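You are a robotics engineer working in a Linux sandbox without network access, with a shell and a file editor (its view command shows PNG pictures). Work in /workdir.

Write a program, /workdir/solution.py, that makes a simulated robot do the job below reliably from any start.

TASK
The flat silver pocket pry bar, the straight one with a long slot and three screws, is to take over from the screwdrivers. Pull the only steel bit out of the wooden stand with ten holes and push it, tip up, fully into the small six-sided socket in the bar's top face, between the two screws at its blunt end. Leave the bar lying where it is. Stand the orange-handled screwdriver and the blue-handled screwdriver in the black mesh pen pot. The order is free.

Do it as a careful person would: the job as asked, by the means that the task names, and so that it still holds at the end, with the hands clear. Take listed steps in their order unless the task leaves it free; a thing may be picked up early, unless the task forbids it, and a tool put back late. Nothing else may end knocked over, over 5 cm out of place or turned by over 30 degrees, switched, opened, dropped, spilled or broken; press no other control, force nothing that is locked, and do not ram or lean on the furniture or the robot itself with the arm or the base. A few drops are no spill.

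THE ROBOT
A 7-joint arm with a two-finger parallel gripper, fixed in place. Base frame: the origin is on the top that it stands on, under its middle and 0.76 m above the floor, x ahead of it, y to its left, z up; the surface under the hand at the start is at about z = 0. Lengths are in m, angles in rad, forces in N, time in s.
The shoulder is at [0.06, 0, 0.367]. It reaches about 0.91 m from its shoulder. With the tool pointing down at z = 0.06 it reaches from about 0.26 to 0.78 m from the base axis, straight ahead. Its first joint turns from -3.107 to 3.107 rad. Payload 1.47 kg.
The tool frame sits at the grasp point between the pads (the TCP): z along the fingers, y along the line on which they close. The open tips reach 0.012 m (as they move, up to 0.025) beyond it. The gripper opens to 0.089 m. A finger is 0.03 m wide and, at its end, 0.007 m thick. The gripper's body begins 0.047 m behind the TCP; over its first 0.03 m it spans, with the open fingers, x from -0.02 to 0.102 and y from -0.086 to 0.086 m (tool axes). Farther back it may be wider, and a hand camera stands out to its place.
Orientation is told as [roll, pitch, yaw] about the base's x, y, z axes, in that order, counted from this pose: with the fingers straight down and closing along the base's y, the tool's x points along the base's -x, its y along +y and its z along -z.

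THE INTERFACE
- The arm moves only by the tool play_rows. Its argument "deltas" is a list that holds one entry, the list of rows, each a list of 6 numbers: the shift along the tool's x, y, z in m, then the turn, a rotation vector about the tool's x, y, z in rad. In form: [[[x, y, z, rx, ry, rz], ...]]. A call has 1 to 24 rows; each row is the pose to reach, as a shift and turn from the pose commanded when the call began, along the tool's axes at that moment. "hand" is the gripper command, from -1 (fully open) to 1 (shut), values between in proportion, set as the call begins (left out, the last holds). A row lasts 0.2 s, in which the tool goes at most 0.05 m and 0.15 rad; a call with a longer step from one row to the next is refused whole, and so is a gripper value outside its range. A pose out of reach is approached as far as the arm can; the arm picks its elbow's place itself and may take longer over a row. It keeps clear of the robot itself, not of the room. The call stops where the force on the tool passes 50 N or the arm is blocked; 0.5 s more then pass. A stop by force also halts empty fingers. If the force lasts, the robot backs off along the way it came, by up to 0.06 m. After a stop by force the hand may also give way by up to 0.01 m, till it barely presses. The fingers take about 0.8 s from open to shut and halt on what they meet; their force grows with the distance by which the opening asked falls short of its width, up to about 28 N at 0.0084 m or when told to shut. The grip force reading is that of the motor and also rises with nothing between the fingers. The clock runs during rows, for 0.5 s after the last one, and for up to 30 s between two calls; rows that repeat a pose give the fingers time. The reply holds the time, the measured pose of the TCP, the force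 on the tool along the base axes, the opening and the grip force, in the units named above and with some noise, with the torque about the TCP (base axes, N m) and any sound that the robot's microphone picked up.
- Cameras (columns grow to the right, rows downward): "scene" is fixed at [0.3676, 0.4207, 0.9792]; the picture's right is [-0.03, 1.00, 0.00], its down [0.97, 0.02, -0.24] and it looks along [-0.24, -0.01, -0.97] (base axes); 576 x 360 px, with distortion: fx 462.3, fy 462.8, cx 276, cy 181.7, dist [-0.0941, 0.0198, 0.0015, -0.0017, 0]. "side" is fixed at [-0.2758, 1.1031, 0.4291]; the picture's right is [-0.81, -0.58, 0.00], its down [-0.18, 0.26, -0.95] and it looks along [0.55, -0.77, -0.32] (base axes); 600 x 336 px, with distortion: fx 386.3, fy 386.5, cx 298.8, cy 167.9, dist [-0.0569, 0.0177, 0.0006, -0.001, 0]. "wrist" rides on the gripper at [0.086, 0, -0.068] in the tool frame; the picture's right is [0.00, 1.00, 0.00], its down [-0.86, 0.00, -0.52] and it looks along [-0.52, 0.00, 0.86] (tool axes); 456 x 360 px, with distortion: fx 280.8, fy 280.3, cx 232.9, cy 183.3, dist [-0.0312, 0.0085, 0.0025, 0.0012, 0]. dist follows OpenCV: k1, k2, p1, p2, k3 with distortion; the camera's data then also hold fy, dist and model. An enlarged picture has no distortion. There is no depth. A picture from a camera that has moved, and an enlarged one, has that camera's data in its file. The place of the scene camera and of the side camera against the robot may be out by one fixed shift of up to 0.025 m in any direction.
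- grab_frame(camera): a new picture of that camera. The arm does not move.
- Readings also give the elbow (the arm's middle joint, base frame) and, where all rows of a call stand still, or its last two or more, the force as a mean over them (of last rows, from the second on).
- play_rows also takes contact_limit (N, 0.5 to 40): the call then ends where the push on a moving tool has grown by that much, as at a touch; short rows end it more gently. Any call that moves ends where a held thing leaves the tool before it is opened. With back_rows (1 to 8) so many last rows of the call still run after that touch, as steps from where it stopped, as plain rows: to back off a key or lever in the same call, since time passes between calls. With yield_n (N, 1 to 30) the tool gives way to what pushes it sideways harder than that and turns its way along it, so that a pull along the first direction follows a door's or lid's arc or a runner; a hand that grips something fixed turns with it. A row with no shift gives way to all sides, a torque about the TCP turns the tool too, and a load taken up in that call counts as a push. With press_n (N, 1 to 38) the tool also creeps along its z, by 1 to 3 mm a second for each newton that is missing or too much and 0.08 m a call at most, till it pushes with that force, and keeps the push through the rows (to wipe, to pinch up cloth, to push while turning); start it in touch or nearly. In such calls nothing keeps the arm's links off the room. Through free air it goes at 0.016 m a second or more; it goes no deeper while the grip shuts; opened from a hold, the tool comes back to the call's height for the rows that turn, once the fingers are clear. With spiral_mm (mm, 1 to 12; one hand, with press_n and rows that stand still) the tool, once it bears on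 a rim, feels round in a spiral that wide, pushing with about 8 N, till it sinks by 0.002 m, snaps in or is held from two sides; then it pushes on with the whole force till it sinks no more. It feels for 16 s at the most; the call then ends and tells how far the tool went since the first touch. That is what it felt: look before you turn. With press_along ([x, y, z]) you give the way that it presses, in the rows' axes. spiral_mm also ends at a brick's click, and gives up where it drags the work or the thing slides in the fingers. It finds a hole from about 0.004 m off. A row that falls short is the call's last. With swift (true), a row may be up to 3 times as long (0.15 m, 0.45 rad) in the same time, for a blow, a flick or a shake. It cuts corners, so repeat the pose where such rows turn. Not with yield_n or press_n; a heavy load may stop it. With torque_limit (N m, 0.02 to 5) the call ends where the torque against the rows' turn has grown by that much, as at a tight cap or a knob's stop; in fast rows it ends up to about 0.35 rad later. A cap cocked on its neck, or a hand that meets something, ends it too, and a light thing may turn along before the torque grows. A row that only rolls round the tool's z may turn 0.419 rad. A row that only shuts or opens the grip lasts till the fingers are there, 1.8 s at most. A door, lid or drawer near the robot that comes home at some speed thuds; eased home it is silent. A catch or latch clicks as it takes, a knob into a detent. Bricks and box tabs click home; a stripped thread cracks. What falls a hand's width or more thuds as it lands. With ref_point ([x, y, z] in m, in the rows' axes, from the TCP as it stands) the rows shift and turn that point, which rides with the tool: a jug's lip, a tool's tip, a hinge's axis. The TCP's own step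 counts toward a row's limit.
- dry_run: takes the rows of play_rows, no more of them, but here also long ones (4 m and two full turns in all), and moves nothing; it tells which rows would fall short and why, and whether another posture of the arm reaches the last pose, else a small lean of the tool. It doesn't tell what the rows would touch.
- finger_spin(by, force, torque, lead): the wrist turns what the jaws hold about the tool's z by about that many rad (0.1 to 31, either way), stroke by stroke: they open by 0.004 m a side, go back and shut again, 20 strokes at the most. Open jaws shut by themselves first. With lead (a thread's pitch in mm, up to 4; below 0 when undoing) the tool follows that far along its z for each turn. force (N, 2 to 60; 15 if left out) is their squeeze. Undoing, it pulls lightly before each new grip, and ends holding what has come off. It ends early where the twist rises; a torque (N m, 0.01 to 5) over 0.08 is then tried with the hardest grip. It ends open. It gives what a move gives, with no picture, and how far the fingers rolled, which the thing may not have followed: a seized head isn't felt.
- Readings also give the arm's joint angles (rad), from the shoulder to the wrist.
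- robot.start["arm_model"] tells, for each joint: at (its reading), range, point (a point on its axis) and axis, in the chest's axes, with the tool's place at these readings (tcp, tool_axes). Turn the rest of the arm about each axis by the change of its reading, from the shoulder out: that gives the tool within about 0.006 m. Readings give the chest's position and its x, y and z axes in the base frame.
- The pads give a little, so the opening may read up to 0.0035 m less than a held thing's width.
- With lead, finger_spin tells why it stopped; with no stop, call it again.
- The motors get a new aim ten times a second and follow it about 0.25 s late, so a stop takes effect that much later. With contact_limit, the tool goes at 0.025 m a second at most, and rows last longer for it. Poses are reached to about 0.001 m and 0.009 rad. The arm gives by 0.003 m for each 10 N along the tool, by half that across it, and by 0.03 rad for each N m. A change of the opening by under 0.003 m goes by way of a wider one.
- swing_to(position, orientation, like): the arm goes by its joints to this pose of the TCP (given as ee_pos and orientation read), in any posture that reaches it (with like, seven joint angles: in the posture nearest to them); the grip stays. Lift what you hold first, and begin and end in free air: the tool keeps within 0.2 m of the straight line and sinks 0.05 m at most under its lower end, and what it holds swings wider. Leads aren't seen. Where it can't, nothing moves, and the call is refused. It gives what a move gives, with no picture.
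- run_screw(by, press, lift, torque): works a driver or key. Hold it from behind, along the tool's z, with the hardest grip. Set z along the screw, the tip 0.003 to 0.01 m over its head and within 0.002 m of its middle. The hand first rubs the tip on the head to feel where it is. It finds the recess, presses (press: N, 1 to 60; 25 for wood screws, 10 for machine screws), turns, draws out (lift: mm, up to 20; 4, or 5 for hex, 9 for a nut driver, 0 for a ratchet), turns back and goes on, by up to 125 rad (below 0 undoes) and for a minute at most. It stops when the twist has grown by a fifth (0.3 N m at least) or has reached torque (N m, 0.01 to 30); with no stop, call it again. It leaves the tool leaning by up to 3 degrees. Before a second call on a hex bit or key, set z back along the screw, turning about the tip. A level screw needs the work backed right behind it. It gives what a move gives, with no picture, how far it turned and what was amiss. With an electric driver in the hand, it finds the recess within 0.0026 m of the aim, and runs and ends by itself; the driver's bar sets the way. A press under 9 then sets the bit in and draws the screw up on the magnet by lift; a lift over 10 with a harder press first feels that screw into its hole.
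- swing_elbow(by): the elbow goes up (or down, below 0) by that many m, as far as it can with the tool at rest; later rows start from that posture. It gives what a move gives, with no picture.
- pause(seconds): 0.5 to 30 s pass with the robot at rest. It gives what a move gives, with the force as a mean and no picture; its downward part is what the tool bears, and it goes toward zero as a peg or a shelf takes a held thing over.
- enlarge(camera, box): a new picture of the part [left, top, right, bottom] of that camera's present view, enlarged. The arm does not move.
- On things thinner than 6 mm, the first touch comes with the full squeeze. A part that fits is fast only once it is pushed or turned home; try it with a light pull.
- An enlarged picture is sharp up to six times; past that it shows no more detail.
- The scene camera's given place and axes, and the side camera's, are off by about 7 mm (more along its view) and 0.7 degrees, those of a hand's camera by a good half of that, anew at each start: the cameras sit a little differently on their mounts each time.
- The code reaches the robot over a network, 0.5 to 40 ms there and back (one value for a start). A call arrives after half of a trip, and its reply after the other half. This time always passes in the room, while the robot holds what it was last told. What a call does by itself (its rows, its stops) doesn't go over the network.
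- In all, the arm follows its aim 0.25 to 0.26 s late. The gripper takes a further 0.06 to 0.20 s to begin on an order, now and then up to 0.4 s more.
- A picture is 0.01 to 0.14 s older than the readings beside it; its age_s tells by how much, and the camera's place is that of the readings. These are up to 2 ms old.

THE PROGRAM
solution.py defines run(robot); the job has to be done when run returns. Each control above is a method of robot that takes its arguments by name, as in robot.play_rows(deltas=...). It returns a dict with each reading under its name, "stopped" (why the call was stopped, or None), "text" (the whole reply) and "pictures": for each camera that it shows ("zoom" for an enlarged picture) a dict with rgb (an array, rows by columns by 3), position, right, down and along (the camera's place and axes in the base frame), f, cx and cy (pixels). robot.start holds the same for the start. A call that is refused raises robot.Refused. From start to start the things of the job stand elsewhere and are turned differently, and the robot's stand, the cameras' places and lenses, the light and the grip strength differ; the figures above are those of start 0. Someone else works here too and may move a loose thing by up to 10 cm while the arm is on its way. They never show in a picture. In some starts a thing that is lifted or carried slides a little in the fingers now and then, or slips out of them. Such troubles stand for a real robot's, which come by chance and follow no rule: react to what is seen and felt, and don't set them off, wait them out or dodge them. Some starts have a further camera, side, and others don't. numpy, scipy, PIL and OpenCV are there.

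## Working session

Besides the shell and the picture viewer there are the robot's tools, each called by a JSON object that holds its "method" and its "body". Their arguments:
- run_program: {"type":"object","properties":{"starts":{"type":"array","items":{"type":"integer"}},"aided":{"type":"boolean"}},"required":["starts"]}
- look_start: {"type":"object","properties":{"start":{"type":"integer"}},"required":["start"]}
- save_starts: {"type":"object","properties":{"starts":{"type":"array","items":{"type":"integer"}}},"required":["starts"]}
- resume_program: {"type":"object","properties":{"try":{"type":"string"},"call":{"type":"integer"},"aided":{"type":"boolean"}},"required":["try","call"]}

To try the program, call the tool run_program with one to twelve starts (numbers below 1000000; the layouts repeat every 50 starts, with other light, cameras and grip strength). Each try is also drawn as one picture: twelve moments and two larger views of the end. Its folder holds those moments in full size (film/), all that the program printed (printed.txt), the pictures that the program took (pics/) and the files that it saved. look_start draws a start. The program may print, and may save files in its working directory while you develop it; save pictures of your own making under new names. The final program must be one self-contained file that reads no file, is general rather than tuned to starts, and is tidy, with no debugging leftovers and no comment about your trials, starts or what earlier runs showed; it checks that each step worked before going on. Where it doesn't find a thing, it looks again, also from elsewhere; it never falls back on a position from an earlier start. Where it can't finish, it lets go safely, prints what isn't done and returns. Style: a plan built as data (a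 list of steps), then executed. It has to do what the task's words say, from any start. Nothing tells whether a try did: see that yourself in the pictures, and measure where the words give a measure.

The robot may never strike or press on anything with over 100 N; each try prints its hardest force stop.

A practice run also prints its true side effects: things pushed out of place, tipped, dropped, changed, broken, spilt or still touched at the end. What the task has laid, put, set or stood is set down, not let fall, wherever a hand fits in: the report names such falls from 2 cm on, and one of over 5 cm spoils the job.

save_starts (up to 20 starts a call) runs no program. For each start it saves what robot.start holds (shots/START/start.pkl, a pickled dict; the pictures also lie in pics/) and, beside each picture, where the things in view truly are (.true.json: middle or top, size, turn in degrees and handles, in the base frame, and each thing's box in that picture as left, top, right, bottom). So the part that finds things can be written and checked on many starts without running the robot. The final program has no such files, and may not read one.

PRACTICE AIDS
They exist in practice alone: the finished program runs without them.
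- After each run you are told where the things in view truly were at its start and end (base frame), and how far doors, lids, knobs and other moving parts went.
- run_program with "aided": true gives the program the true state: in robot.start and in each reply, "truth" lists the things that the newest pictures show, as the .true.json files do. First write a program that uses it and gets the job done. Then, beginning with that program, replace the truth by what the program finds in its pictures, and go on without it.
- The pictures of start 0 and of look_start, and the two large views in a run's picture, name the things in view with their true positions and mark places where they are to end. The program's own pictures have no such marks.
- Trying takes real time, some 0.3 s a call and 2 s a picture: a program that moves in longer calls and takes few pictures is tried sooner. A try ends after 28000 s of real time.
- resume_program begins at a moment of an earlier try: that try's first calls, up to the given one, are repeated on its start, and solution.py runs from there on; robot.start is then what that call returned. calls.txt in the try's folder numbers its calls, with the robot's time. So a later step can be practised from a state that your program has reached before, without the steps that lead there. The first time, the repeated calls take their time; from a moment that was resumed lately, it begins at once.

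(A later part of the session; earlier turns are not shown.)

{"method": "run_program", "body": {"starts": [100,101,102,103,104,105,106,107,108,109,110,111], "aided": false}}

```text
start 100: the program ran to its end; ended at 425 s after 310 calls; force stops 0; side effects: none; picture: runs/042_start100/film.png
truly, at the start (base frame, m): size fifteen star bit middle [0.081, 0.4, 0.023], turned 0.0 degrees; pry bar side socket top [0.217, 0.603, 0.003], turned -92.0 degrees; cross screwdriver middle [0.149, 0.638, 0.011], turned 81.0 degrees; pen pot middle [0.306, 0.411, 0.049], turned 83.0 degrees; flat screwdriver middle [0.318, 0.696, 0.011], turned 60.0 degrees; bit stand middle [0.094, 0.4, 0.01], turned -90.0 degrees; cross bit middle [0.214, 0.526, 0.006], turned -92.0 degrees; pocket pry bar middle [0.215, 0.55, 0.004], turned -92.0 degrees; pry bar cover plate middle [0.216, 0.562, 0.008], turned -92.0 degrees; flat bit middle [0.216, 0.561, 0.006], turned -92.0 degrees
truly, at the end (base frame, m): size fifteen star bit middle [0.277, 0.571, 0.016], turned 93.0 degrees; pry bar side socket top [0.277, 0.571, 0.003], turned -90.0 degrees; cross screwdriver middle [0.316, 0.404, 0.077], turned 149.0 degrees; pen pot middle [0.308, 0.408, 0.049], turned 83.0 degrees; flat screwdriver middle [0.302, 0.42, 0.079], turned -32.0 degrees; cross bit middle [0.277, 0.494, 0.007], turned -90.0 degrees; pocket pry bar middle [0.277, 0.518, 0.004], turned -90.0 degrees; pry bar cover plate middle [0.277, 0.53, 0.009], turned -90.0 degrees; flat bit middle [0.277, 0.529, 0.006], turned -90.0 degrees; notch screw middle [0.278, 0.555, 0.008], turned -90.0 degrees; wristwatch middle [0.484, 0.41, 0.005], turned -93.0 degrees; threadlocker cap middle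 [0.535, 0.22, 0.067], turned -80.0 degrees; bit stand middle [0.094, 0.4, 0.01], turned -90.0 degrees; torch middle [0.574, 0.42, 0.022], turned -86.0 degrees; threadlocker stick middle [0.535, 0.22, 0.034], turned -80.0 degrees; bunch of keys middle [0.504, 0.59, 0.003], turned -60.0 degrees
seat the bit in the pry bar's socket: the bit has shifted in the fingers
seat the bit in the pry bar's socket: the bit has shifted in the fingers
stand the blue screwdriver in the pot: the blue slipped out of the fingers

start 101: the program ran to its end; ended at 467 s after 342 calls; force stops 0; side effects: none; picture: runs/042_start101/film.png
truly, at the start (base frame, m): pry bar side socket top [0.338, 0.553, 0.003], turned -92.0 degrees; cross screwdriver middle [0.172, 0.51, 0.011], turned 168.0 degrees; pen pot middle [0.387, 0.319, 0.049], turned -141.0 degrees; flat screwdriver middle [0.456, 0.481, 0.011], turned 78.0 degrees; threadlocker cap middle [0.535, 0.17, 0.067], turned -80.0 degrees; tin lid middle [0.42, -0.1, 0.057], turned -90.0 degrees; threadlocker stick middle [0.535, 0.17, 0.034], turned -80.0 degrees; magnetic bit handle middle [0.244, 0.015, 0.011], turned 1.0 degrees; lever-lid tin middle [0.42, -0.1, 0.029], turned -90.0 degrees; crown cap middle [0.55, -0.23, 0.164], turned -105.0 degrees; screw test block middle [0.23, -0.1, 0.01], turned -84.0 degrees
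truly, at the end (base frame, m): size fifteen star bit middle [0.338, 0.552, 0.015], turned -20.0 degrees; pry bar side socket top [0.338, 0.552, 0.003], turned -93.0 degrees; cross screwdriver middle [0.395, 0.312, 0.077], turned 133.0 degrees; pen pot middle [0.386, 0.317, 0.049], turned -141.0 degrees; flat screwdriver middle [0.376, 0.321, 0.078], turned -34.0 degrees; threadlocker cap middle [0.535, 0.17, 0.067], turned -80.0 degrees; threadlocker stick middle [0.535, 0.17, 0.034], turned -80.0 degrees; tip-end screw middle [0.334, 0.451, 0.007], turned -93.0 degrees; cross bit middle [0.335, 0.476, 0.006], turned -93.0 degrees; bit stand middle [0.216, 0.35, 0.01], turned -90.0 degrees; wristwatch middle [0.606, 0.36, 0.005], turned -93.0 degrees; pocket pry bar middle [0.336, 0.5, 0.004], turned -93.0 degrees; flat bit middle [0.336, 0.511, 0.006], turned -93.0 degrees; pry bar cover plate middle [0.336, 0.512, 0.008], turned -93.0 degrees; notch screw middle [0.338, 0.536, 0.007], turned -93.0 degrees; torch middle [0.696, 0.37, 0.022], turned -86.0 degrees
stand the orange screwdriver in the pot: the orange slipped out of the fingers
stand the blue screwdriver in the pot: the blue slipped out of the fingers
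stand the blue screwdriver in the pot: the blue slipped out of the fingers

start 102: the program ran to its end; ended at 787 s after 582 calls; force stops 0; side effects: none; picture: runs/042_start102/film.png
truly, at the start (base frame, m): pry bar side socket top [0.193, 0.653, 0.003], turned -92.0 degrees; cross screwdriver middle [0.138, 0.713, 0.011], turned -90.0 degrees; pen pot middle [0.275, 0.525, 0.049], turned -37.0 degrees; flat screwdriver middle [0.286, 0.749, 0.011], turned 81.0 degrees; bit stand middle [0.07, 0.45, 0.01], turned -90.0 degrees
truly, at the end (base frame, m): pry bar side socket top [0.195, 0.653, 0.003], turned -93.0 degrees; cross screwdriver middle [0.283, 0.521, 0.077], turned 145.0 degrees; pen pot middle [0.275, 0.525, 0.049], turned -37.0 degrees; flat screwdriver middle [0.265, 0.531, 0.079], turned -57.0 degrees; tip-end screw middle [0.19, 0.552, 0.007], turned -93.0 degrees; cross bit middle [0.191, 0.577, 0.006], turned -93.0 degrees; pry bar cover plate middle [0.193, 0.612, 0.008], turned -93.0 degrees; flat bit middle [0.193, 0.611, 0.006], turned -93.0 degrees; pocket pry bar middle [0.193, 0.6, 0.004], turned -93.0 degrees; bit stand middle [0.07, 0.45, 0.01], turned -90.0 degrees; wristwatch middle [0.46, 0.46, 0.005], turned -93.0 degrees; bunch of keys middle [0.48, 0.64, 0.003], turned -60.0 degrees; torch middle [0.55, 0.47, 0.022], turned -86.0 degrees; coin middle [0.565, 0.615, 0.001], turned -90.0 degrees; wallet middle [0.51, 0.77, 0.009], turned -83.0 degrees; coin middle [0.575, 0.655, 0.001], turned -90.0 degrees
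truly, parts that move: calliper slide slides from 0 (shut) to 100 (open) mm: -0 at the start, -0 to -0 on the way, -0 at the end
seat the bit in the pry bar's socket: a swing was stopped: the held thing left the tool; the commanded pose is now the measured one
seat the bit in the pry bar's socket: a swing was stopped: the held thing left the tool; the commanded pose is now the measured one
seat the bit in the pry bar's socket: the fingers did not get the lying bit
stand the orange screwdriver in the pot: a swing was stopped: the held thing left the tool; the commanded pose is now the measured one

start 103: the program ran to its end; ended at 330 s after 230 calls; force stops 0; side effects: none; picture: runs/042_start103/film.png
truly, at the start (base frame, m): pry bar side socket top [0.207, 0.553, 0.003], turned -92.0 degrees; cross screwdriver middle [0.141, 0.645, 0.011], turned -76.0 degrees; pen pot middle [0.334, 0.254, 0.049], turned -167.0 degrees; flat screwdriver middle [0.363, 0.432, 0.011], turned 117.0 degrees; threadlocker cap middle [0.535, 0.17, 0.067], turned -80.0 degrees; threadlocker stick middle [0.535, 0.17, 0.034], turned -80.0 degrees; wristwatch middle [0.475, 0.36, 0.005], turned -93.0 degrees; torch middle [0.565, 0.37, 0.022], turned -86.0 degrees
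truly, at the end (base frame, m): pry bar side socket top [0.208, 0.553, 0.003], turned -92.0 degrees; cross screwdriver middle [0.325, 0.258, 0.077], turned -36.0 degrees; pen pot middle [0.334, 0.254, 0.049], turned -167.0 degrees; flat screwdriver middle [0.344, 0.248, 0.079], turned 119.0 degrees; threadlocker cap middle [0.535, 0.17, 0.067], turned -80.0 degrees; wristwatch middle [0.475, 0.36, 0.005], turned -93.0 degrees; threadlocker stick middle [0.535, 0.17, 0.034], turned -80.0 degrees; torch middle [0.565, 0.37, 0.022], turned -86.0 degrees; tip-end screw middle [0.204, 0.452, 0.007], turned -92.0 degrees; cross bit middle [0.205, 0.477, 0.006], turned -92.0 degrees; bit stand middle [0.086, 0.349, 0.01], turned -90.0 degrees; pocket pry bar middle [0.206, 0.5, 0.004], turned -92.0 degrees; magnetic bit handle middle [0.244, 0.015, 0.011], turned 1.0 degrees; flat bit middle [0.206, 0.511, 0.006], turned -92.0 degrees; pry bar cover plate middle [0.206, 0.512, 0.008], turned -92.0 degrees; bunch of keys middle [0.495, 0.54, 0.003], turned -60.0 degrees
truly, parts that move: calliper slide slides from 0 (shut) to 100 (open) mm: -0 at the start, -0 to -0 on the way, -0 at the end

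start 104: the program ran to its end; ended at 362 s after 251 calls; force stops 0; side effects: none; picture: runs/042_start104/film.png
truly, at the start (base frame, m): size fifteen star bit middle [0.111, 0.4, 0.023], turned 0.0 degrees; pry bar side socket top [0.247, 0.603, 0.003], turned -92.0 degrees; cross screwdriver middle [0.194, 0.427, 0.011], turned -92.0 degrees; pen pot middle [0.383, 0.457, 0.049], turned 44.0 degrees; flat screwdriver middle [0.386, 0.681, 0.011], turned -89.0 degrees; bit stand middle [0.124, 0.4, 0.01], turned -90.0 degrees; cross bit middle [0.244, 0.526, 0.006], turned -92.0 degrees; pocket pry bar middle [0.245, 0.55, 0.004], turned -92.0 degrees; flat bit middle [0.246, 0.561, 0.006], turned -92.0 degrees; pry bar cover plate middle [0.246, 0.562, 0.008], turned -92.0 degrees; magnetic bit handle middle [0.244, 0.065, 0.011], turned 1.0 degrees
truly, at the end (base frame, m): size fifteen star bit middle [0.247, 0.602, 0.015], turned -20.0 degrees; pry bar side socket top [0.247, 0.602, 0.003], turned -92.0 degrees; cross screwdriver middle [0.392, 0.453, 0.077], turned 149.0 degrees; pen pot middle [0.383, 0.457, 0.049], turned 43.0 degrees; flat screwdriver middle [0.377, 0.467, 0.079], turned -25.0 degrees; wristwatch middle [0.514, 0.41, 0.005], turned -93.0 degrees; tip-end screw middle [0.244, 0.501, 0.007], turned -92.0 degrees; cross bit middle [0.245, 0.526, 0.006], turned -92.0 degrees; torch middle [0.604, 0.42, 0.022], turned -86.0 degrees; pocket pry bar middle [0.246, 0.55, 0.004], turned -92.0 degrees; pry bar cover plate middle [0.246, 0.562, 0.008], turned -92.0 degrees; flat bit middle [0.246, 0.561, 0.006], turned -92.0 degrees; threadlocker cap middle [0.535, 0.22, 0.067], turned -80.0 degrees; bunch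 of keys middle [0.534, 0.59, 0.003], turned -60.0 degrees; notch screw middle [0.248, 0.586, 0.007], turned -92.0 degrees; threadlocker stick middle [0.535, 0.22, 0.034], turned -80.0 degrees

start 105: the program ran to its end; ended at 585 s after 415 calls; force stops 0; side effects: none; picture: runs/042_start105/film.png
truly, at the start (base frame, m): size fifteen star bit middle [0.454, 0.55, 0.023], turned 180.0 degrees; pry bar side socket top [0.318, 0.347, 0.003], turned 88.0 degrees; cross screwdriver middle [0.301, 0.179, 0.011], turned 7.0 degrees; pen pot middle [0.206, 0.647, 0.049], turned 67.0 degrees; flat screwdriver middle [0.236, 0.325, 0.011], turned -117.0 degrees; torch middle [-0.039, 0.53, 0.022], turned 94.0 degrees; wristwatch middle [0.051, 0.54, 0.005], turned 87.0 degrees; bunch of keys middle [0.031, 0.36, 0.003], turned 120.0 degrees; coin middle [-0.054, 0.385, 0.001], turned 90.0 degrees; threadlocker cap middle [-0.085, 0.73, 0.067], turned 100.0 degrees; coin middle [-0.064, 0.345, 0.001], turned 90.0 degrees
truly, at the end (base frame, m): size fifteen star bit middle [0.319, 0.346, 0.015], turned 162.0 degrees; pry bar side socket top [0.319, 0.346, 0.003], turned 90.0 degrees; cross screwdriver middle [0.199, 0.655, 0.077], turned -33.0 degrees; pen pot middle [0.205, 0.648, 0.049], turned 66.0 degrees; flat screwdriver middle [0.219, 0.649, 0.079], turned 152.0 degrees; wristwatch middle [0.051, 0.54, 0.005], turned 87.0 degrees; threadlocker cap middle [-0.085, 0.73, 0.067], turned 100.0 degrees; magnetic bit handle middle [0.206, 0.885, 0.011], turned -179.0 degrees; torch middle [-0.039, 0.53, 0.022], turned 94.0 degrees; threadlocker stick middle [-0.085, 0.73, 0.034], turned 100.0 degrees; cross bit middle [0.319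, 0.423, 0.006], turned 90.0 degrees; bit stand middle [0.441, 0.55, 0.01], turned 90.0 degrees; pocket pry bar middle [0.319, 0.399, 0.004], turned 90.0 degrees; flat bit middle [0.319, 0.388, 0.006], turned 90.0 degrees; pry bar cover plate middle [0.319, 0.387, 0.008], turned 90.0 degrees; tin lid middle [0.03, 1.0, 0.057], turned 90.0 degrees
truly, parts that move: calliper slide slides from 0 (shut) to 100 (open) mm: -0 at the start, -0 to -0 on the way, -0 at the end; kitchen scale tare button slides from 0 (shut) to 2 (open) mm: -0 at the start, -0 to -0 on the way, -0 at the end
seat the bit in the pry bar's socket: the bit has shifted in the fingers
seat the bit in the pry bar's socket: the upright bit slipped out of the fingers
stand the orange screwdriver in the pot: the fingers did not get the orange
stand the blue screwdriver in the pot: the blue slipped out of the fingers

start 106: the program ran to its end; ended at 362 s after 258 calls; force stops 0; side effects: none; picture: runs/042_start106/film.png
truly, at the start (base frame, m): size fifteen star bit middle [0.44, 0.219, 0.023], turned -45.0 degrees; pry bar side socket top [0.68, 0.266, 0.003], turned -137.0 degrees; cross screwdriver middle [0.583, 0.368, 0.011], turned 119.0 degrees; pen pot middle [0.366, 0.052, 0.049], turned 58.0 degrees; flat screwdriver middle [0.699, 0.139, 0.011], turned -3.0 degrees; bit stand middle [0.45, 0.209, 0.01], turned -135.0 degrees; cross bit middle [0.624, 0.214, 0.006], turned -137.0 degrees; pocket pry bar middle [0.641, 0.23, 0.004], turned -137.0 degrees; flat bit middle [0.649, 0.237, 0.006], turned -137.0 degrees; threadlocker cap middle [0.534, -0.223, 0.067], turned -125.0 degrees; pry bar cover plate middle [0.65, 0.238, 0.008], turned -137.0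 degrees; threadlocker stick middle [0.534, -0.223, 0.034], turned -125.0 degrees; wristwatch middle [0.733, -0.059, 0.005], turned -138.0 degrees; magnetic bit handle middle [0.219, -0.127, 0.011], turned -44.0 degrees
truly, at the end (base frame, m): size fifteen star bit middle [0.68, 0.266, 0.015], turned -65.0 degrees; pry bar side socket top [0.68, 0.266, 0.003], turned -138.0 degrees; cross screwdriver middle [0.365, 0.042, 0.077], turned 64.0 degrees; pen pot middle [0.366, 0.052, 0.049], turned 58.0 degrees; flat screwdriver middle [0.364, 0.063, 0.078], turned -88.0 degrees; bit stand middle [0.449, 0.21, 0.01], turned -135.0 degrees; magnetic bit handle middle [0.219, -0.127, 0.011], turned -44.0 degrees; threadlocker cap middle [0.534, -0.223, 0.067], turned -125.0 degrees; cross bit middle [0.623, 0.214, 0.006], turned -138.0 degrees; threadlocker stick middle [0.534, -0.223, 0.034], turned -125.0 degrees; pocket pry bar middle [0.641, 0.231, 0.004], turned -138.0 degrees; flat bit middle [0.649, 0.238, 0.006], turned -138.0 degrees; pry bar cover plate middle [0.65, 0.239, 0.008], turned -138.0 degrees
seat the bit in the pry bar's socket: the upright bit slipped out of the fingers
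stand the orange screwdriver in the pot: the orange is not where it was

start 107: the program ran to its end; ended at 328 s after 233 calls; force stops 0; side effects: none; picture: runs/042_start107/film.png
truly, at the start (base frame, m): pry bar side socket top [0.147, 0.603, 0.003], turned -92.0 degrees; cross screwdriver middle [0.048, 0.65, 0.011], turned 0.0 degrees; pen pot middle [0.242, 0.312, 0.049], turned -9.0 degrees; flat screwdriver middle [0.266, 0.687, 0.011], turned 109.0 degrees; cross bit middle [0.144, 0.526, 0.006], turned -92.0 degrees; bit stand middle [0.024, 0.4, 0.01], turned -90.0 degrees; pry bar cover plate middle [0.145, 0.562, 0.008], turned -92.0 degrees; pocket pry bar middle [0.145, 0.55, 0.004], turned -92.0 degrees; flat bit middle [0.145, 0.561, 0.006], turned -92.0 degrees
truly, at the end (base frame, m): pry bar side socket top [0.146, 0.602, 0.003], turned -92.0 degrees; cross screwdriver middle [0.25, 0.305, 0.077], turned 117.0 degrees; pen pot middle [0.243, 0.311, 0.049], turned -9.0 degrees; flat screwdriver middle [0.231, 0.313, 0.079], turned -32.0 degrees; wristwatch middle [0.414, 0.41, 0.005], turned -93.0 degrees; tip-end screw middle [0.143, 0.501, 0.007], turned -92.0 degrees; cross bit middle [0.144, 0.526, 0.006], turned -92.0 degrees; bit stand middle [0.024, 0.4, 0.01], turned -90.0 degrees; threadlocker cap middle [0.535, 0.22, 0.067], turned -80.0 degrees; torch middle [0.504, 0.42, 0.022], turned -86.0 degrees; pocket pry bar middle [0.145, 0.55, 0.004], turned -92.0 degrees; pry bar cover plate middle [0.145, 0.562, 0.008], turned -92.0 degrees; magnetic bit handle middle [0.244, 0.065, 0.011], turned 1.0 degrees; threadlocker stick middle [0.535, 0.22, 0.034], turned -80.0 degrees; bunch of keys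 middle [0.434, 0.59, 0.003], turned -60.0 degrees
stand the orange screwdriver in the pot: the orange is not where it was

start 108: the program ran to its end; ended at 758 s after 510 calls; force stops 0; side effects: none; picture: runs/042_start108/film.png
truly, at the start (base frame, m): size fifteen star bit middle [0.023, 0.35, 0.023], turned 0.0 degrees; pry bar side socket top [0.159, 0.553, 0.003], turned -92.0 degrees; cross screwdriver middle [0.199, 0.66, 0.011], turned 146.0 degrees; pen pot middle [0.244, 0.256, 0.049], turned -81.0 degrees; flat screwdriver middle [0.294, 0.452, 0.011], turned -128.0 degrees; threadlocker cap middle [0.535, 0.17, 0.067], turned -80.0 degrees; torch middle [0.516, 0.37, 0.022], turned -86.0 degrees; wristwatch middle [0.426, 0.36, 0.005], turned -93.0 degrees; threadlocker stick middle [0.535, 0.17, 0.034], turned -80.0 degrees; bunch of keys middle [0.446, 0.54, 0.003], turned -60.0 degrees
truly, at the end (base frame, m): size fifteen star bit middle [0.158, 0.553, 0.015], turned -19.0 degrees; pry bar side socket top [0.158, 0.553, 0.003], turned -91.0 degrees; cross screwdriver middle [0.249, 0.246, 0.077], turned 122.0 degrees; pen pot middle [0.245, 0.255, 0.049], turned -81.0 degrees; flat screwdriver middle [0.231, 0.256, 0.081], turned -36.0 degrees; wristwatch middle [0.426, 0.36, 0.005], turned -93.0 degrees; tip-end screw middle [0.156, 0.452, 0.007], turned -91.0 degrees; threadlocker cap middle [0.535, 0.17, 0.067], turned -80.0 degrees; cross bit middle [0.156, 0.477, 0.006], turned -91.0 degrees; bit stand middle [0.036, 0.35, 0.01], turned -90.0 degrees; torch middle [0.516, 0.37, 0.022], turned -86.0 degrees; magnetic bit handle middle [0.244, 0.015, 0.011], turned 1.0 degrees; pocket pry bar middle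 [0.157, 0.5, 0.004], turned -91.0 degrees; threadlocker stick middle [0.535, 0.17, 0.034], turned -80.0 degrees; flat bit middle [0.157, 0.511, 0.006], turned -91.0 degrees; pry bar cover plate middle [0.157, 0.512, 0.008], turned -91.0 degrees
seat the bit in the pry bar's socket: the upright bit slipped out of the fingers
seat the bit in the pry bar's socket: a swing was stopped: the held thing left the tool; the commanded pose is now the measured one
stand the orange screwdriver in the pot: a swing was stopped: the held thing left the tool; the commanded pose is now the measured one
stand the orange screwdriver in the pot: a swing was stopped: the held thing left the tool; the commanded pose is now the measured one

start 109: the program ran to its end; ended at 389 s after 263 calls; force stops 0; side effects: none; picture: runs/042_start109/film.png
truly, at the start (base frame, m): size fifteen star bit middle [0.234, 0.261, 0.023], turned -45.0 degrees; pry bar side socket top [0.473, 0.308, 0.003], turned -137.0 degrees; cross screwdriver middle [0.636, 0.386, 0.011], turned -149.0 degrees; pen pot middle [0.409, 0.108, 0.049], turned -120.0 degrees; flat screwdriver middle [0.495, 0.233, 0.011], turned 42.0 degrees; bit stand middle [0.243, 0.252, 0.01], turned -135.0 degrees; cross bit middle [0.417, 0.256, 0.006], turned -137.0 degrees
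truly, at the end (base frame, m): size fifteen star bit middle [0.473, 0.307, 0.015], turned -65.0 degrees; pry bar side socket top [0.473, 0.307, 0.003], turned -137.0 degrees; cross screwdriver middle [0.4, 0.111, 0.077], turned -29.0 degrees; pen pot middle [0.408, 0.108, 0.049], turned -120.0 degrees; flat screwdriver middle [0.408, 0.093, 0.081], turned 119.0 degrees; tip-end screw middle [0.398, 0.239, 0.007], turned -137.0 degrees; wristwatch middle [0.526, -0.017, 0.005], turned -138.0 degrees; cross bit middle [0.417, 0.255, 0.006], turned -137.0 degrees; pocket pry bar middle [0.434, 0.272, 0.004], turned -137.0 degrees; pry bar cover plate middle [0.443, 0.28, 0.008], turned -137.0 degrees; flat bit middle [0.442, 0.279, 0.006], turned -137.0 degrees; notch screw middle [0.461, 0.296, 0.007], turned -137.0 degrees; torch middle [0.597, -0.073, 0.022], turned -131.0 degrees; bit stand middle [0.243, 0.251, 0.01], turned -135.0 degrees; bunch of keys middle [0.667, 0.096, 0.003], turned -105.0 degrees; coin middle [0.71, 0.019, 0.001], turned -135.0 degrees
truly, parts that move: calliper slide slides from 0 (shut) to 100 (open) mm: -0 at the start, -0 to -0 on the way, -0 at the end; kitchen scale tare button slides from 0 (shut) to 2 (open) mm: -0 at the start, -0 to -0 on the way, -0 at the end

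start 110: the program ran to its end; ended at 871 s after 609 calls; force stops 0; side effects: none; picture: runs/042_start110/film.png
truly, at the start (base frame, m): size fifteen star bit middle [0.028, 0.45, 0.023], turned 0.0 degrees; pry bar side socket top [0.164, 0.653, 0.003], turned -92.0 degrees; cross screwdriver middle [0.161, 0.794, 0.011], turned 47.0 degrees; pen pot middle [0.285, 0.446, 0.049], turned 59.0 degrees; flat screwdriver middle [0.315, 0.614, 0.011], turned 83.0 degrees; bit stand middle [0.041, 0.45, 0.01], turned -90.0 degrees; cross bit middle [0.161, 0.576, 0.006], turned -92.0 degrees; pocket pry bar middle [0.162, 0.6, 0.004], turned -92.0 degrees; flat bit middle [0.162, 0.611, 0.006], turned -92.0 degrees; pry bar cover plate middle [0.162, 0.612, 0.008], turned -92.0 degrees
truly, at the end (base frame, m): pry bar side socket top [0.09, 0.659, 0.003], turned -78.0 degrees; cross screwdriver middle [0.281, 0.449, 0.077], turned -33.0 degrees; pen pot middle [0.291, 0.447, 0.049], turned 52.0 degrees; flat screwdriver middle [0.302, 0.449, 0.078], turned 175.0 degrees; wristwatch middle [0.431, 0.46, 0.005], turned -93.0 degrees; cross bit middle [0.106, 0.585, 0.006], turned -78.0 degrees; torch middle [0.521, 0.47, 0.022], turned -86.0 degrees; pocket pry bar middle [0.101, 0.608, 0.004], turned -78.0 degrees; bit stand middle [0.04, 0.45, 0.01], turned -90.0 degrees; pry bar cover plate middle [0.098, 0.62, 0.008], turned -78.0 degrees; flat bit middle [0.098, 0.619, 0.006], turned -78.0 degrees; bunch of keys middle [0.451, 0.64, 0.003], turned -60.0 degrees; threadlocker cap middle [0.535, 0.27, 0.067], turned -80.0 degrees; threadlocker stick middle [0.535, 0.27, 0.034], turned -80.0 degrees; coin middle [0.536, 0.615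, 0.001], turned -90.0 degrees; coin middle [0.546, 0.655, 0.001], turned -90.0 degrees
truly, parts that move: calliper slide slides from 0 (shut) to 100 (open) mm: -0 at the start, -0 to -0 on the way, -0 at the end
seat the bit in the pry bar's socket: the bit has shifted in the fingers
seat the bit in the pry bar's socket: the upright bit slipped out of the fingers
seat the bit in the pry bar's socket: the upright bit slipped out of the fingers
seat the bit in the pry bar's socket: the bit has shifted in the fingers
seat the bit in the pry bar's socket: the bit has shifted in the fingers

start 111: the program ran to its end; ended at 386 s after 257 calls; force stops 0; side effects: none; picture: runs/042_start111/film.png
truly, at the start (base frame, m): size fifteen star bit middle [0.008, 0.45, 0.023], turned 0.0 degrees; pry bar side socket top [0.143, 0.653, 0.003], turned -92.0 degrees; cross screwdriver middle [0.144, 0.764, 0.011], turned 170.0 degrees; pen pot middle [0.145, 0.31, 0.049], turned 101.0 degrees; flat screwdriver middle [0.3, 0.651, 0.011], turned -137.0 degrees; bit stand middle [0.021, 0.45, 0.01], turned -90.0 degrees; cross bit middle [0.14, 0.576, 0.006], turned -92.0 degrees
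truly, at the end (base frame, m): pry bar side socket top [0.143, 0.653, 0.003], turned -93.0 degrees; cross screwdriver middle [0.149, 0.301, 0.078], turned 112.0 degrees; pen pot middle [0.145, 0.309, 0.049], turned 101.0 degrees; flat screwdriver middle [0.134, 0.315, 0.079], turned -54.0 degrees; bit stand middle [0.022, 0.451, 0.01], turned -90.0 degrees; magnetic bit handle middle [0.244, 0.115, 0.011], turned 1.0 degrees; cross bit middle [0.139, 0.576, 0.006], turned -93.0 degrees; pocket pry bar middle [0.14, 0.6, 0.004], turned -93.0 degrees; flat bit middle [0.141, 0.611, 0.006], turned -93.0 degrees; pry bar cover plate middle [0.141, 0.612, 0.008], turned -93.0 degrees; wristwatch middle [0.411, 0.46, 0.005], turned -93.0 degrees; screw test block middle [0.23, 0.0, 0.01], turned -84.0 degrees; threadlocker cap middle [0.535, 0.27, 0.067], turned -80.0 degrees
truly, parts that move: calliper slide slides from 0 (shut) to 100 (open) mm: -0 at the start, -0 to -0 on the way, -0 at the end
```

View /workdir/runs/042_start100/film.png

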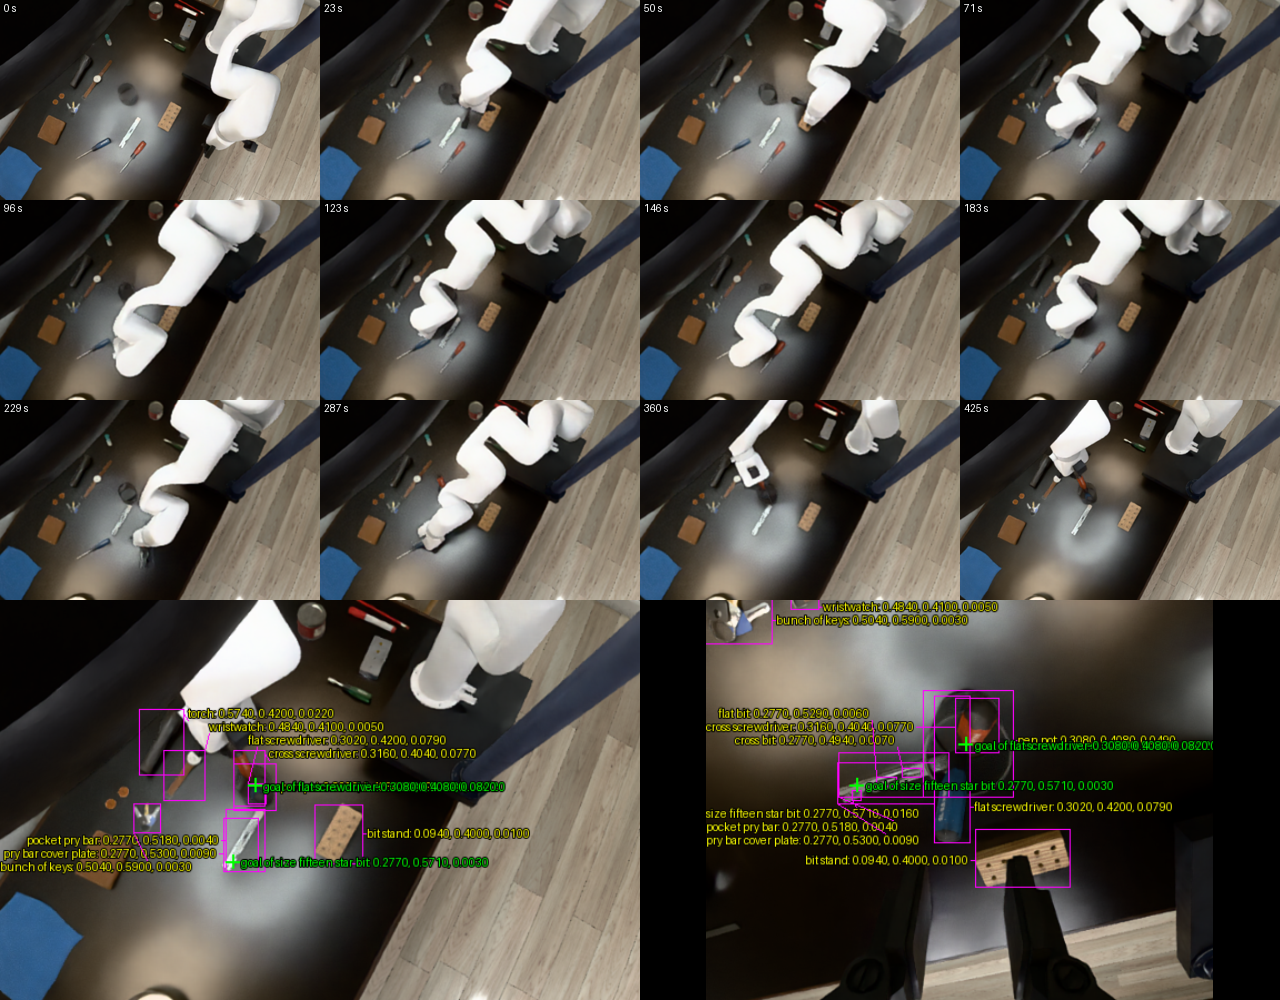

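View /workdir/runs/042_start110/film.png

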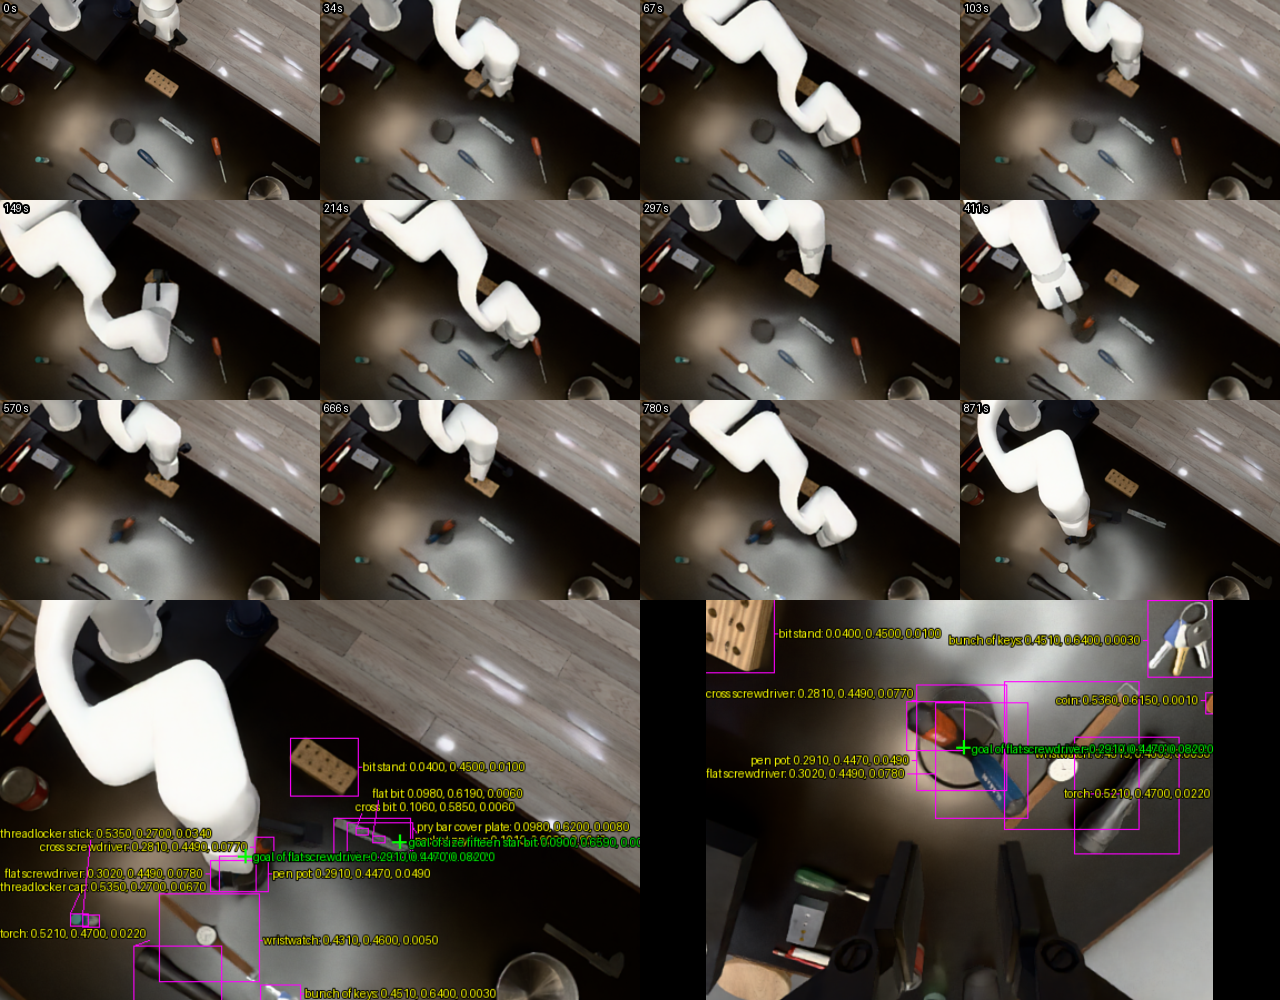

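```bash
cd /workdir && ls runs/042_start100 runs/042_start100/pics | head -100 | tr '\n' ' '; echo; awk '{print $2,$4}' runs/042_start100/calls.txt | grep -n -v play_rows | sed -n 1,200p | tr '\n' ';' | cut -c1-4000; cat dev/m.py
```

```text
runs/042_start100: calls.txt film film.png pics printed.txt solution.py  runs/042_start100/pics: 000_scene.json 000_scene.png 000_side.json 000_side.png 000_wrist.json 000_wrist.png 001_zoom.json 001_zoom.png 002_zoom.json 002_zoom.png 003_zoom.json 003_zoom.png 005_zoom.json 005_zoom.png 006_zoom.json 006_zoom.png 007_zoom.json 007_zoom.png 011_zoom.json 011_zoom.png 012_zoom.json 012_zoom.png 016_zoom.json 016_zoom.png 017_zoom.json 017_zoom.png 018_zoom.json 018_zoom.png 022_zoom.json 022_zoom.png 025_zoom.json 025_zoom.png 030_zoom.json 030_zoom.png 031_zoom.json 031_zoom.png 036_zoom.json 036_zoom.png 037_zoom.json 037_zoom.png 041_zoom.json 041_zoom.png 042_zoom.json 042_zoom.png 043_zoom.json 043_zoom.png 045_zoom.json 045_zoom.png 051_zoom.json 051_zoom.png 059_zoom.json 059_zoom.png 069_zoom.json 069_zoom.png 084_zoom.json 084_zoom.png 085_zoom.json 085_zoom.png 089_zoom.json 089_zoom.png 094_zoom.json 094_zoom.png 095_zoom.json 095_zoom.png 099_zoom.json 099_zoom.png 103_zoom.json 103_zoom.png 109_zoom.json 109_zoom.png 117_zoom.json 117_zoom.png 125_zoom.json 125_zoom.png 154_zoom.json 154_zoom.png 168_zoom.json 168_zoom.png 169_zoom.json 169_zoom.png 172_zoom.json 172_zoom.png 177_zoom.json 177_zoom.png 178_zoom.json 178_zoom.png 181_zoom.json 181_zoom.png 182_zoom.json 182_zoom.png 188_zoom.json 
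1:0.1 enlarge;2:1.3 enlarge;3:5.6 enlarge;4:7.4 enlarge;5:9.1 enlarge;6:10.9 enlarge;7:13.8 swing_to;8:14.8 pause;9:14.8 enlarge;10:14.9 enlarge;11:17.4 swing_to;12:18.4 pause;13:18.5 enlarge;14:18.6 enlarge;15:18.9 enlarge;16:22.4 swing_to;17:23.4 pause;18:23.5 enlarge;19:26.7 swing_to;20:27.7 pause;21:27.7 enlarge;22:31.1 swing_to;23:34.1 swing_to;24:35.1 pause;25:35.2 enlarge;26:35.4 enlarge;28:39.0 swing_to;29:40.0 pause;30:40.0 enlarge;31:40.2 enlarge;32:44.4 swing_to;33:45.5 pause;34:45.5 enlarge;35:45.6 enlarge;36:45.8 enlarge;37:47.0 pause;38:47.0 enlarge;39:48.2 swing_to;40:48.2 dry_run;42:51.0 pause;43:51.0 enlarge;49:58.7 pause;50:58.7 enlarge;53:62.5 swing_to;54:64.0 swing_to;55:64.0 dry_run;57:66.2 pause;58:66.2 enlarge;59:67.3 pause;61:71.4 swing_to;62:71.4 dry_run;68:84.7 swing_to;69:85.7 pause;70:85.7 enlarge;71:86.0 enlarge;72:90.1 swing_to;73:91.1 pause;74:91.1 enlarge;76:94.8 swing_to;77:95.8 pause;78:95.8 enlarge;79:96.1 enlarge;80:102.1 swing_to;81:103.2 pause;82:103.2 enlarge;83:109.1 swing_to;84:110.1 pause;85:110.1 enlarge;86:114.3 swing_to;87:114.3 dry_run;89:117.0 pause;90:117.0 enlarge;96:124.8 pause;97:124.8 enlarge;100:129.1 swing_to;101:129.1 dry_run;103:131.6 pause;104:131.6 enlarge;118:162.1 pause;122:168.7 pause;127:178.3 pause;128:178.3 enlarge;129:179.4 pause;131:183.2 swing_to;132:183.2 dry_run;138:196.2 swing_to;139:197.2 pause;140:197.2 enlarge;141:198.2 enlarge;142:201.7 swing_to;143:202.8 pause;144:202.8 enlarge;145:204.8 swing_to;146:206.2 swing_to;147:207.2 pause;148:207.2 enlarge;149:207.6 enlarge;150:210.3 swing_to;151:211.3 pause;152:211.3 enlarge;153:211.7 enlarge;155:215.8 swing_to;156:215.8 dry_run;157:216.8 pause;158:216.8 enlarge;163:226.9 swing_to;164:228.6 swing_to;165:230.2 swing_to;166:230.2 dry_run;167:231.3 pause;168:231.3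 enlarge;176:252.5 swing_to;177:253.5 pause;178:253.5 enlarge;179:253.9 enlarge;180:256.3 swing_to;181:257.3 pause;182:257.3 enlarge;183:260.7 swing_to;184:261.7 pause;185:261.7 enlarge;186:264.1 swing_to;187:265.1 pause;188:265.1 enlarge;189:265.6 enlarge;190:266.8 swing_to;191:267.8 pause;192:267.9 enlarge;193:268.2 enlarge;194:270.6 swing_to;195:271.6 pause;196:271.6 enlarge;197:275.0 swing_to;198:276.0 pause;199:276.0 enlarge;200:278.0 swing_to;201:279.1 pause;202:279.1 enlarge;203:279.3 enlarge;205:282.4 swing_to;206:282.5 dry_run;207:283.5 pause;208:283.5 enlarge;213:292.7 pause;217:298.4 swing_to;218:299.7 swing_to;219:300.7 pause;220:300.7 enlarge;221:301.1 enlarge;222:303.6 swing_to;223:304.7 pause;224:304.7 enlarge;225:308.1 swing_to;226:309.1 pause;227:309.1 enlarge;228:311.5 swing_to;229:312.5 pause;230:312.5 enlarge;231:313.0 enlarge;232:314.1 swing_to;233:315.1 pause;234:315.1 enlarge;235:315.5 enlarge;236:318.2 swing_to;237:319.2 pause;238:319.2 enlarge;239:322.5 swing_to;240:323.5 pause;241:323.5 enlarge;242:325.8 swing_to;243:326.9 pause;244:326.9 enlarge;245:327.3 enlarge;247:331.9 swing_to;248:332.0 dry_run;249:333.0 pause;250:333.0 enlarge;255:344.6 swing_to;256:346.2 swing_to;257:347.4 swing_to;258:347.5 dry_run;259:348.5 pause;260:348.5 enlarge;268:369.6 swing_to;269:370.6 pause;270:370.7 enlarge;271:371.1 enlarge;272:373.6 swing_to;273:374.6 pause;274:374.6 enlarge;275:377.9 swing_to;276:378.9 pause;277:379.0 enlarge;279:383.2 swing_to;280:384.2 pause;281:384.3 enlarge;282:384.6 enlarge;283:388.2 swing_to;284:389.2 pause;285:389.2 enlarge;
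import sys,cv2,numpy as np
# m.py out cols scale files...
out,cols,sc=sys.argv[1],int(sys.argv[2]),float(sys.argv[3])
ims=[]
for f in sys.argv[4:]:
    im=cv2.imread(f); im=cv2.resize(im,(int(456*sc),int(360*sc)),interpolation=cv2.INTER_AREA if sc<1 else cv2.INTER_CUBIC)
    cv2.putText(im,'/'.join(f.split('/')[-2:])[-28:-4],(3,12),0,0.4,(0,255,0),1); ims.append(im)
while len(ims)%cols: ims.append(np.zeros_like(ims[0]))
cv2.imwrite(out,np.vstack([np.hstack(ims[i:i+cols]) for i in range(0,len(ims),cols)]))
```

```bash
cd /workdir && cd runs/042_start100/pics && ls *_zoom.png | sed -n 16,40p | tr '\n' ' '; cd /workdir; python dev/m.py /tmp/a.png 4 0.7 $(ls runs/042_start100/pics/*_zoom.png | sed -n 16,39p); sed -n 50,70p runs/042_start100/calls.txt | cut -c1-200; echo; ls runs/042_start110/pics/*_zoom.png | tail -40 | xargs -n1 basename | tr '\n' ' '; awk '$2>690 && $2<830 {printf "%s:%s %s; ", $1,$2,$4}' runs/042_start110/calls.txt
```

```text
036_zoom.png 037_zoom.png 041_zoom.png 042_zoom.png 043_zoom.png 045_zoom.png 051_zoom.png 059_zoom.png 069_zoom.png 084_zoom.png 085_zoom.png 089_zoom.png 094_zoom.png 095_zoom.png 099_zoom.png 103_zoom.png 109_zoom.png 117_zoom.png 125_zoom.png 154_zoom.png 168_zoom.png 169_zoom.png 172_zoom.png 177_zoom.png 178_zoom.png 50 58.7 s enlarge
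51 60.1 s play_rows
52 61.2 s play_rows
53 62.5 s swing_to
54 64.0 s swing_to
55 64.0 s dry_run
56 65.2 s play_rows
57 66.2 s pause
58 66.2 s enlarge
59 67.3 s pause
60 68.3 s play_rows
61 71.4 s swing_to
62 71.4 s dry_run
63 72.9 s play_rows
64 77.4 s play_rows
65 78.9 s play_rows
66 81.0 s play_rows
67 82.4 s play_rows
68 84.7 s swing_to
69 85.7 s pause
70 85.7 s enlarge

472_zoom.png 473_zoom.png 474_zoom.png 475_zoom.png 476_zoom.png 477_zoom.png 480_zoom.png 485_zoom.png 491_zoom.png 513_zoom.png 517_zoom.png 523_zoom.png 532_zoom.png 540_zoom.png 553_zoom.png 554_zoom.png 557_zoom.png 561_zoom.png 562_zoom.png 566_zoom.png 569_zoom.png 574_zoom.png 582_zoom.png 589_zoom.png 615_zoom.png 627_zoom.png 628_zoom.png 632_zoom.png 636_zoom.png 637_zoom.png 640_zoom.png 643_zoom.png 644_zoom.png 648_zoom.png 652_zoom.png 655_zoom.png 656_zoom.png 657_zoom.png 660_zoom.png 664_zoom.png 492:690.4 swing_to; 493:690.4 dry_run; 494:691.9 play_rows; 495:696.1 play_rows; 496:697.4 play_rows; 497:699.5 play_rows; 498:701.0 play_rows; 499:703.1 swing_to; 500:704.1 pause; 501:704.2 enlarge; 502:704.5 enlarge; 503:708.9 swing_to; 504:709.9 pause; 505:710.0 enlarge; 506:711.6 play_rows; 507:713.7 swing_to; 508:714.8 pause; 509:714.8 enlarge; 510:715.0 enlarge; 511:720.2 swing_to; 512:722.8 swing_to; 513:723.8 pause; 514:723.8 enlarge; 515:730.2 swing_to; 516:731.3 pause; 517:731.3 enlarge; 518:734.3 swing_to; 519:734.4 dry_run; 520:736.1 play_rows; 521:737.1 pause; 522:737.1 enlarge; 523:738.8 play_rows; 524:739.7 play_rows; 525:741.0 play_rows; 526:742.6 play_rows; 527:743.7 play_rows; 528:744.7 pause; 529:744.8 enlarge; 530:746.1 play_rows; 531:747.5 play_rows; 532:749.6 swing_to; 533:749.6 dry_run; 534:750.9 play_rows; 535:751.9 pause; 536:751.9 enlarge; 537:753.8 play_rows; 538:754.9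 play_rows; 539:755.8 play_rows; 540:756.7 play_rows; 541:757.6 play_rows; 542:759.5 play_rows; 543:764.8 play_rows; 544:767.8 play_rows; 545:770.7 play_rows; 546:773.6 play_rows; 547:776.1 play_rows; 548:777.5 play_rows; 549:780.4 play_rows; 550:781.7 play_rows; 551:783.8 pause; 552:785.3 play_rows; 553:786.4 play_rows; 554:788.3 play_rows; 555:790.4 pause; 556:791.9 play_rows; 557:794.4 play_rows; 558:796.7 play_rows; 559:798.8 play_rows; 560:799.8 pause; 561:799.8 enlarge; 562:800.9 pause; 563:801.8 play_rows; 564:805.2 swing_to; 565:805.2 dry_run; 566:807.4 play_rows; 567:811.5 play_rows; 568:812.8 play_rows; 569:814.9 play_rows; 570:816.2 play_rows; 571:818.5 swing_to; 572:819.5 pause; 573:819.6 enlarge; 574:820.9 enlarge; 575:825.2 swing_to; 576:826.3 pause; 577:826.3 enlarge; 578:827.8 play_rows; 579:829.9 swing_to; 
```

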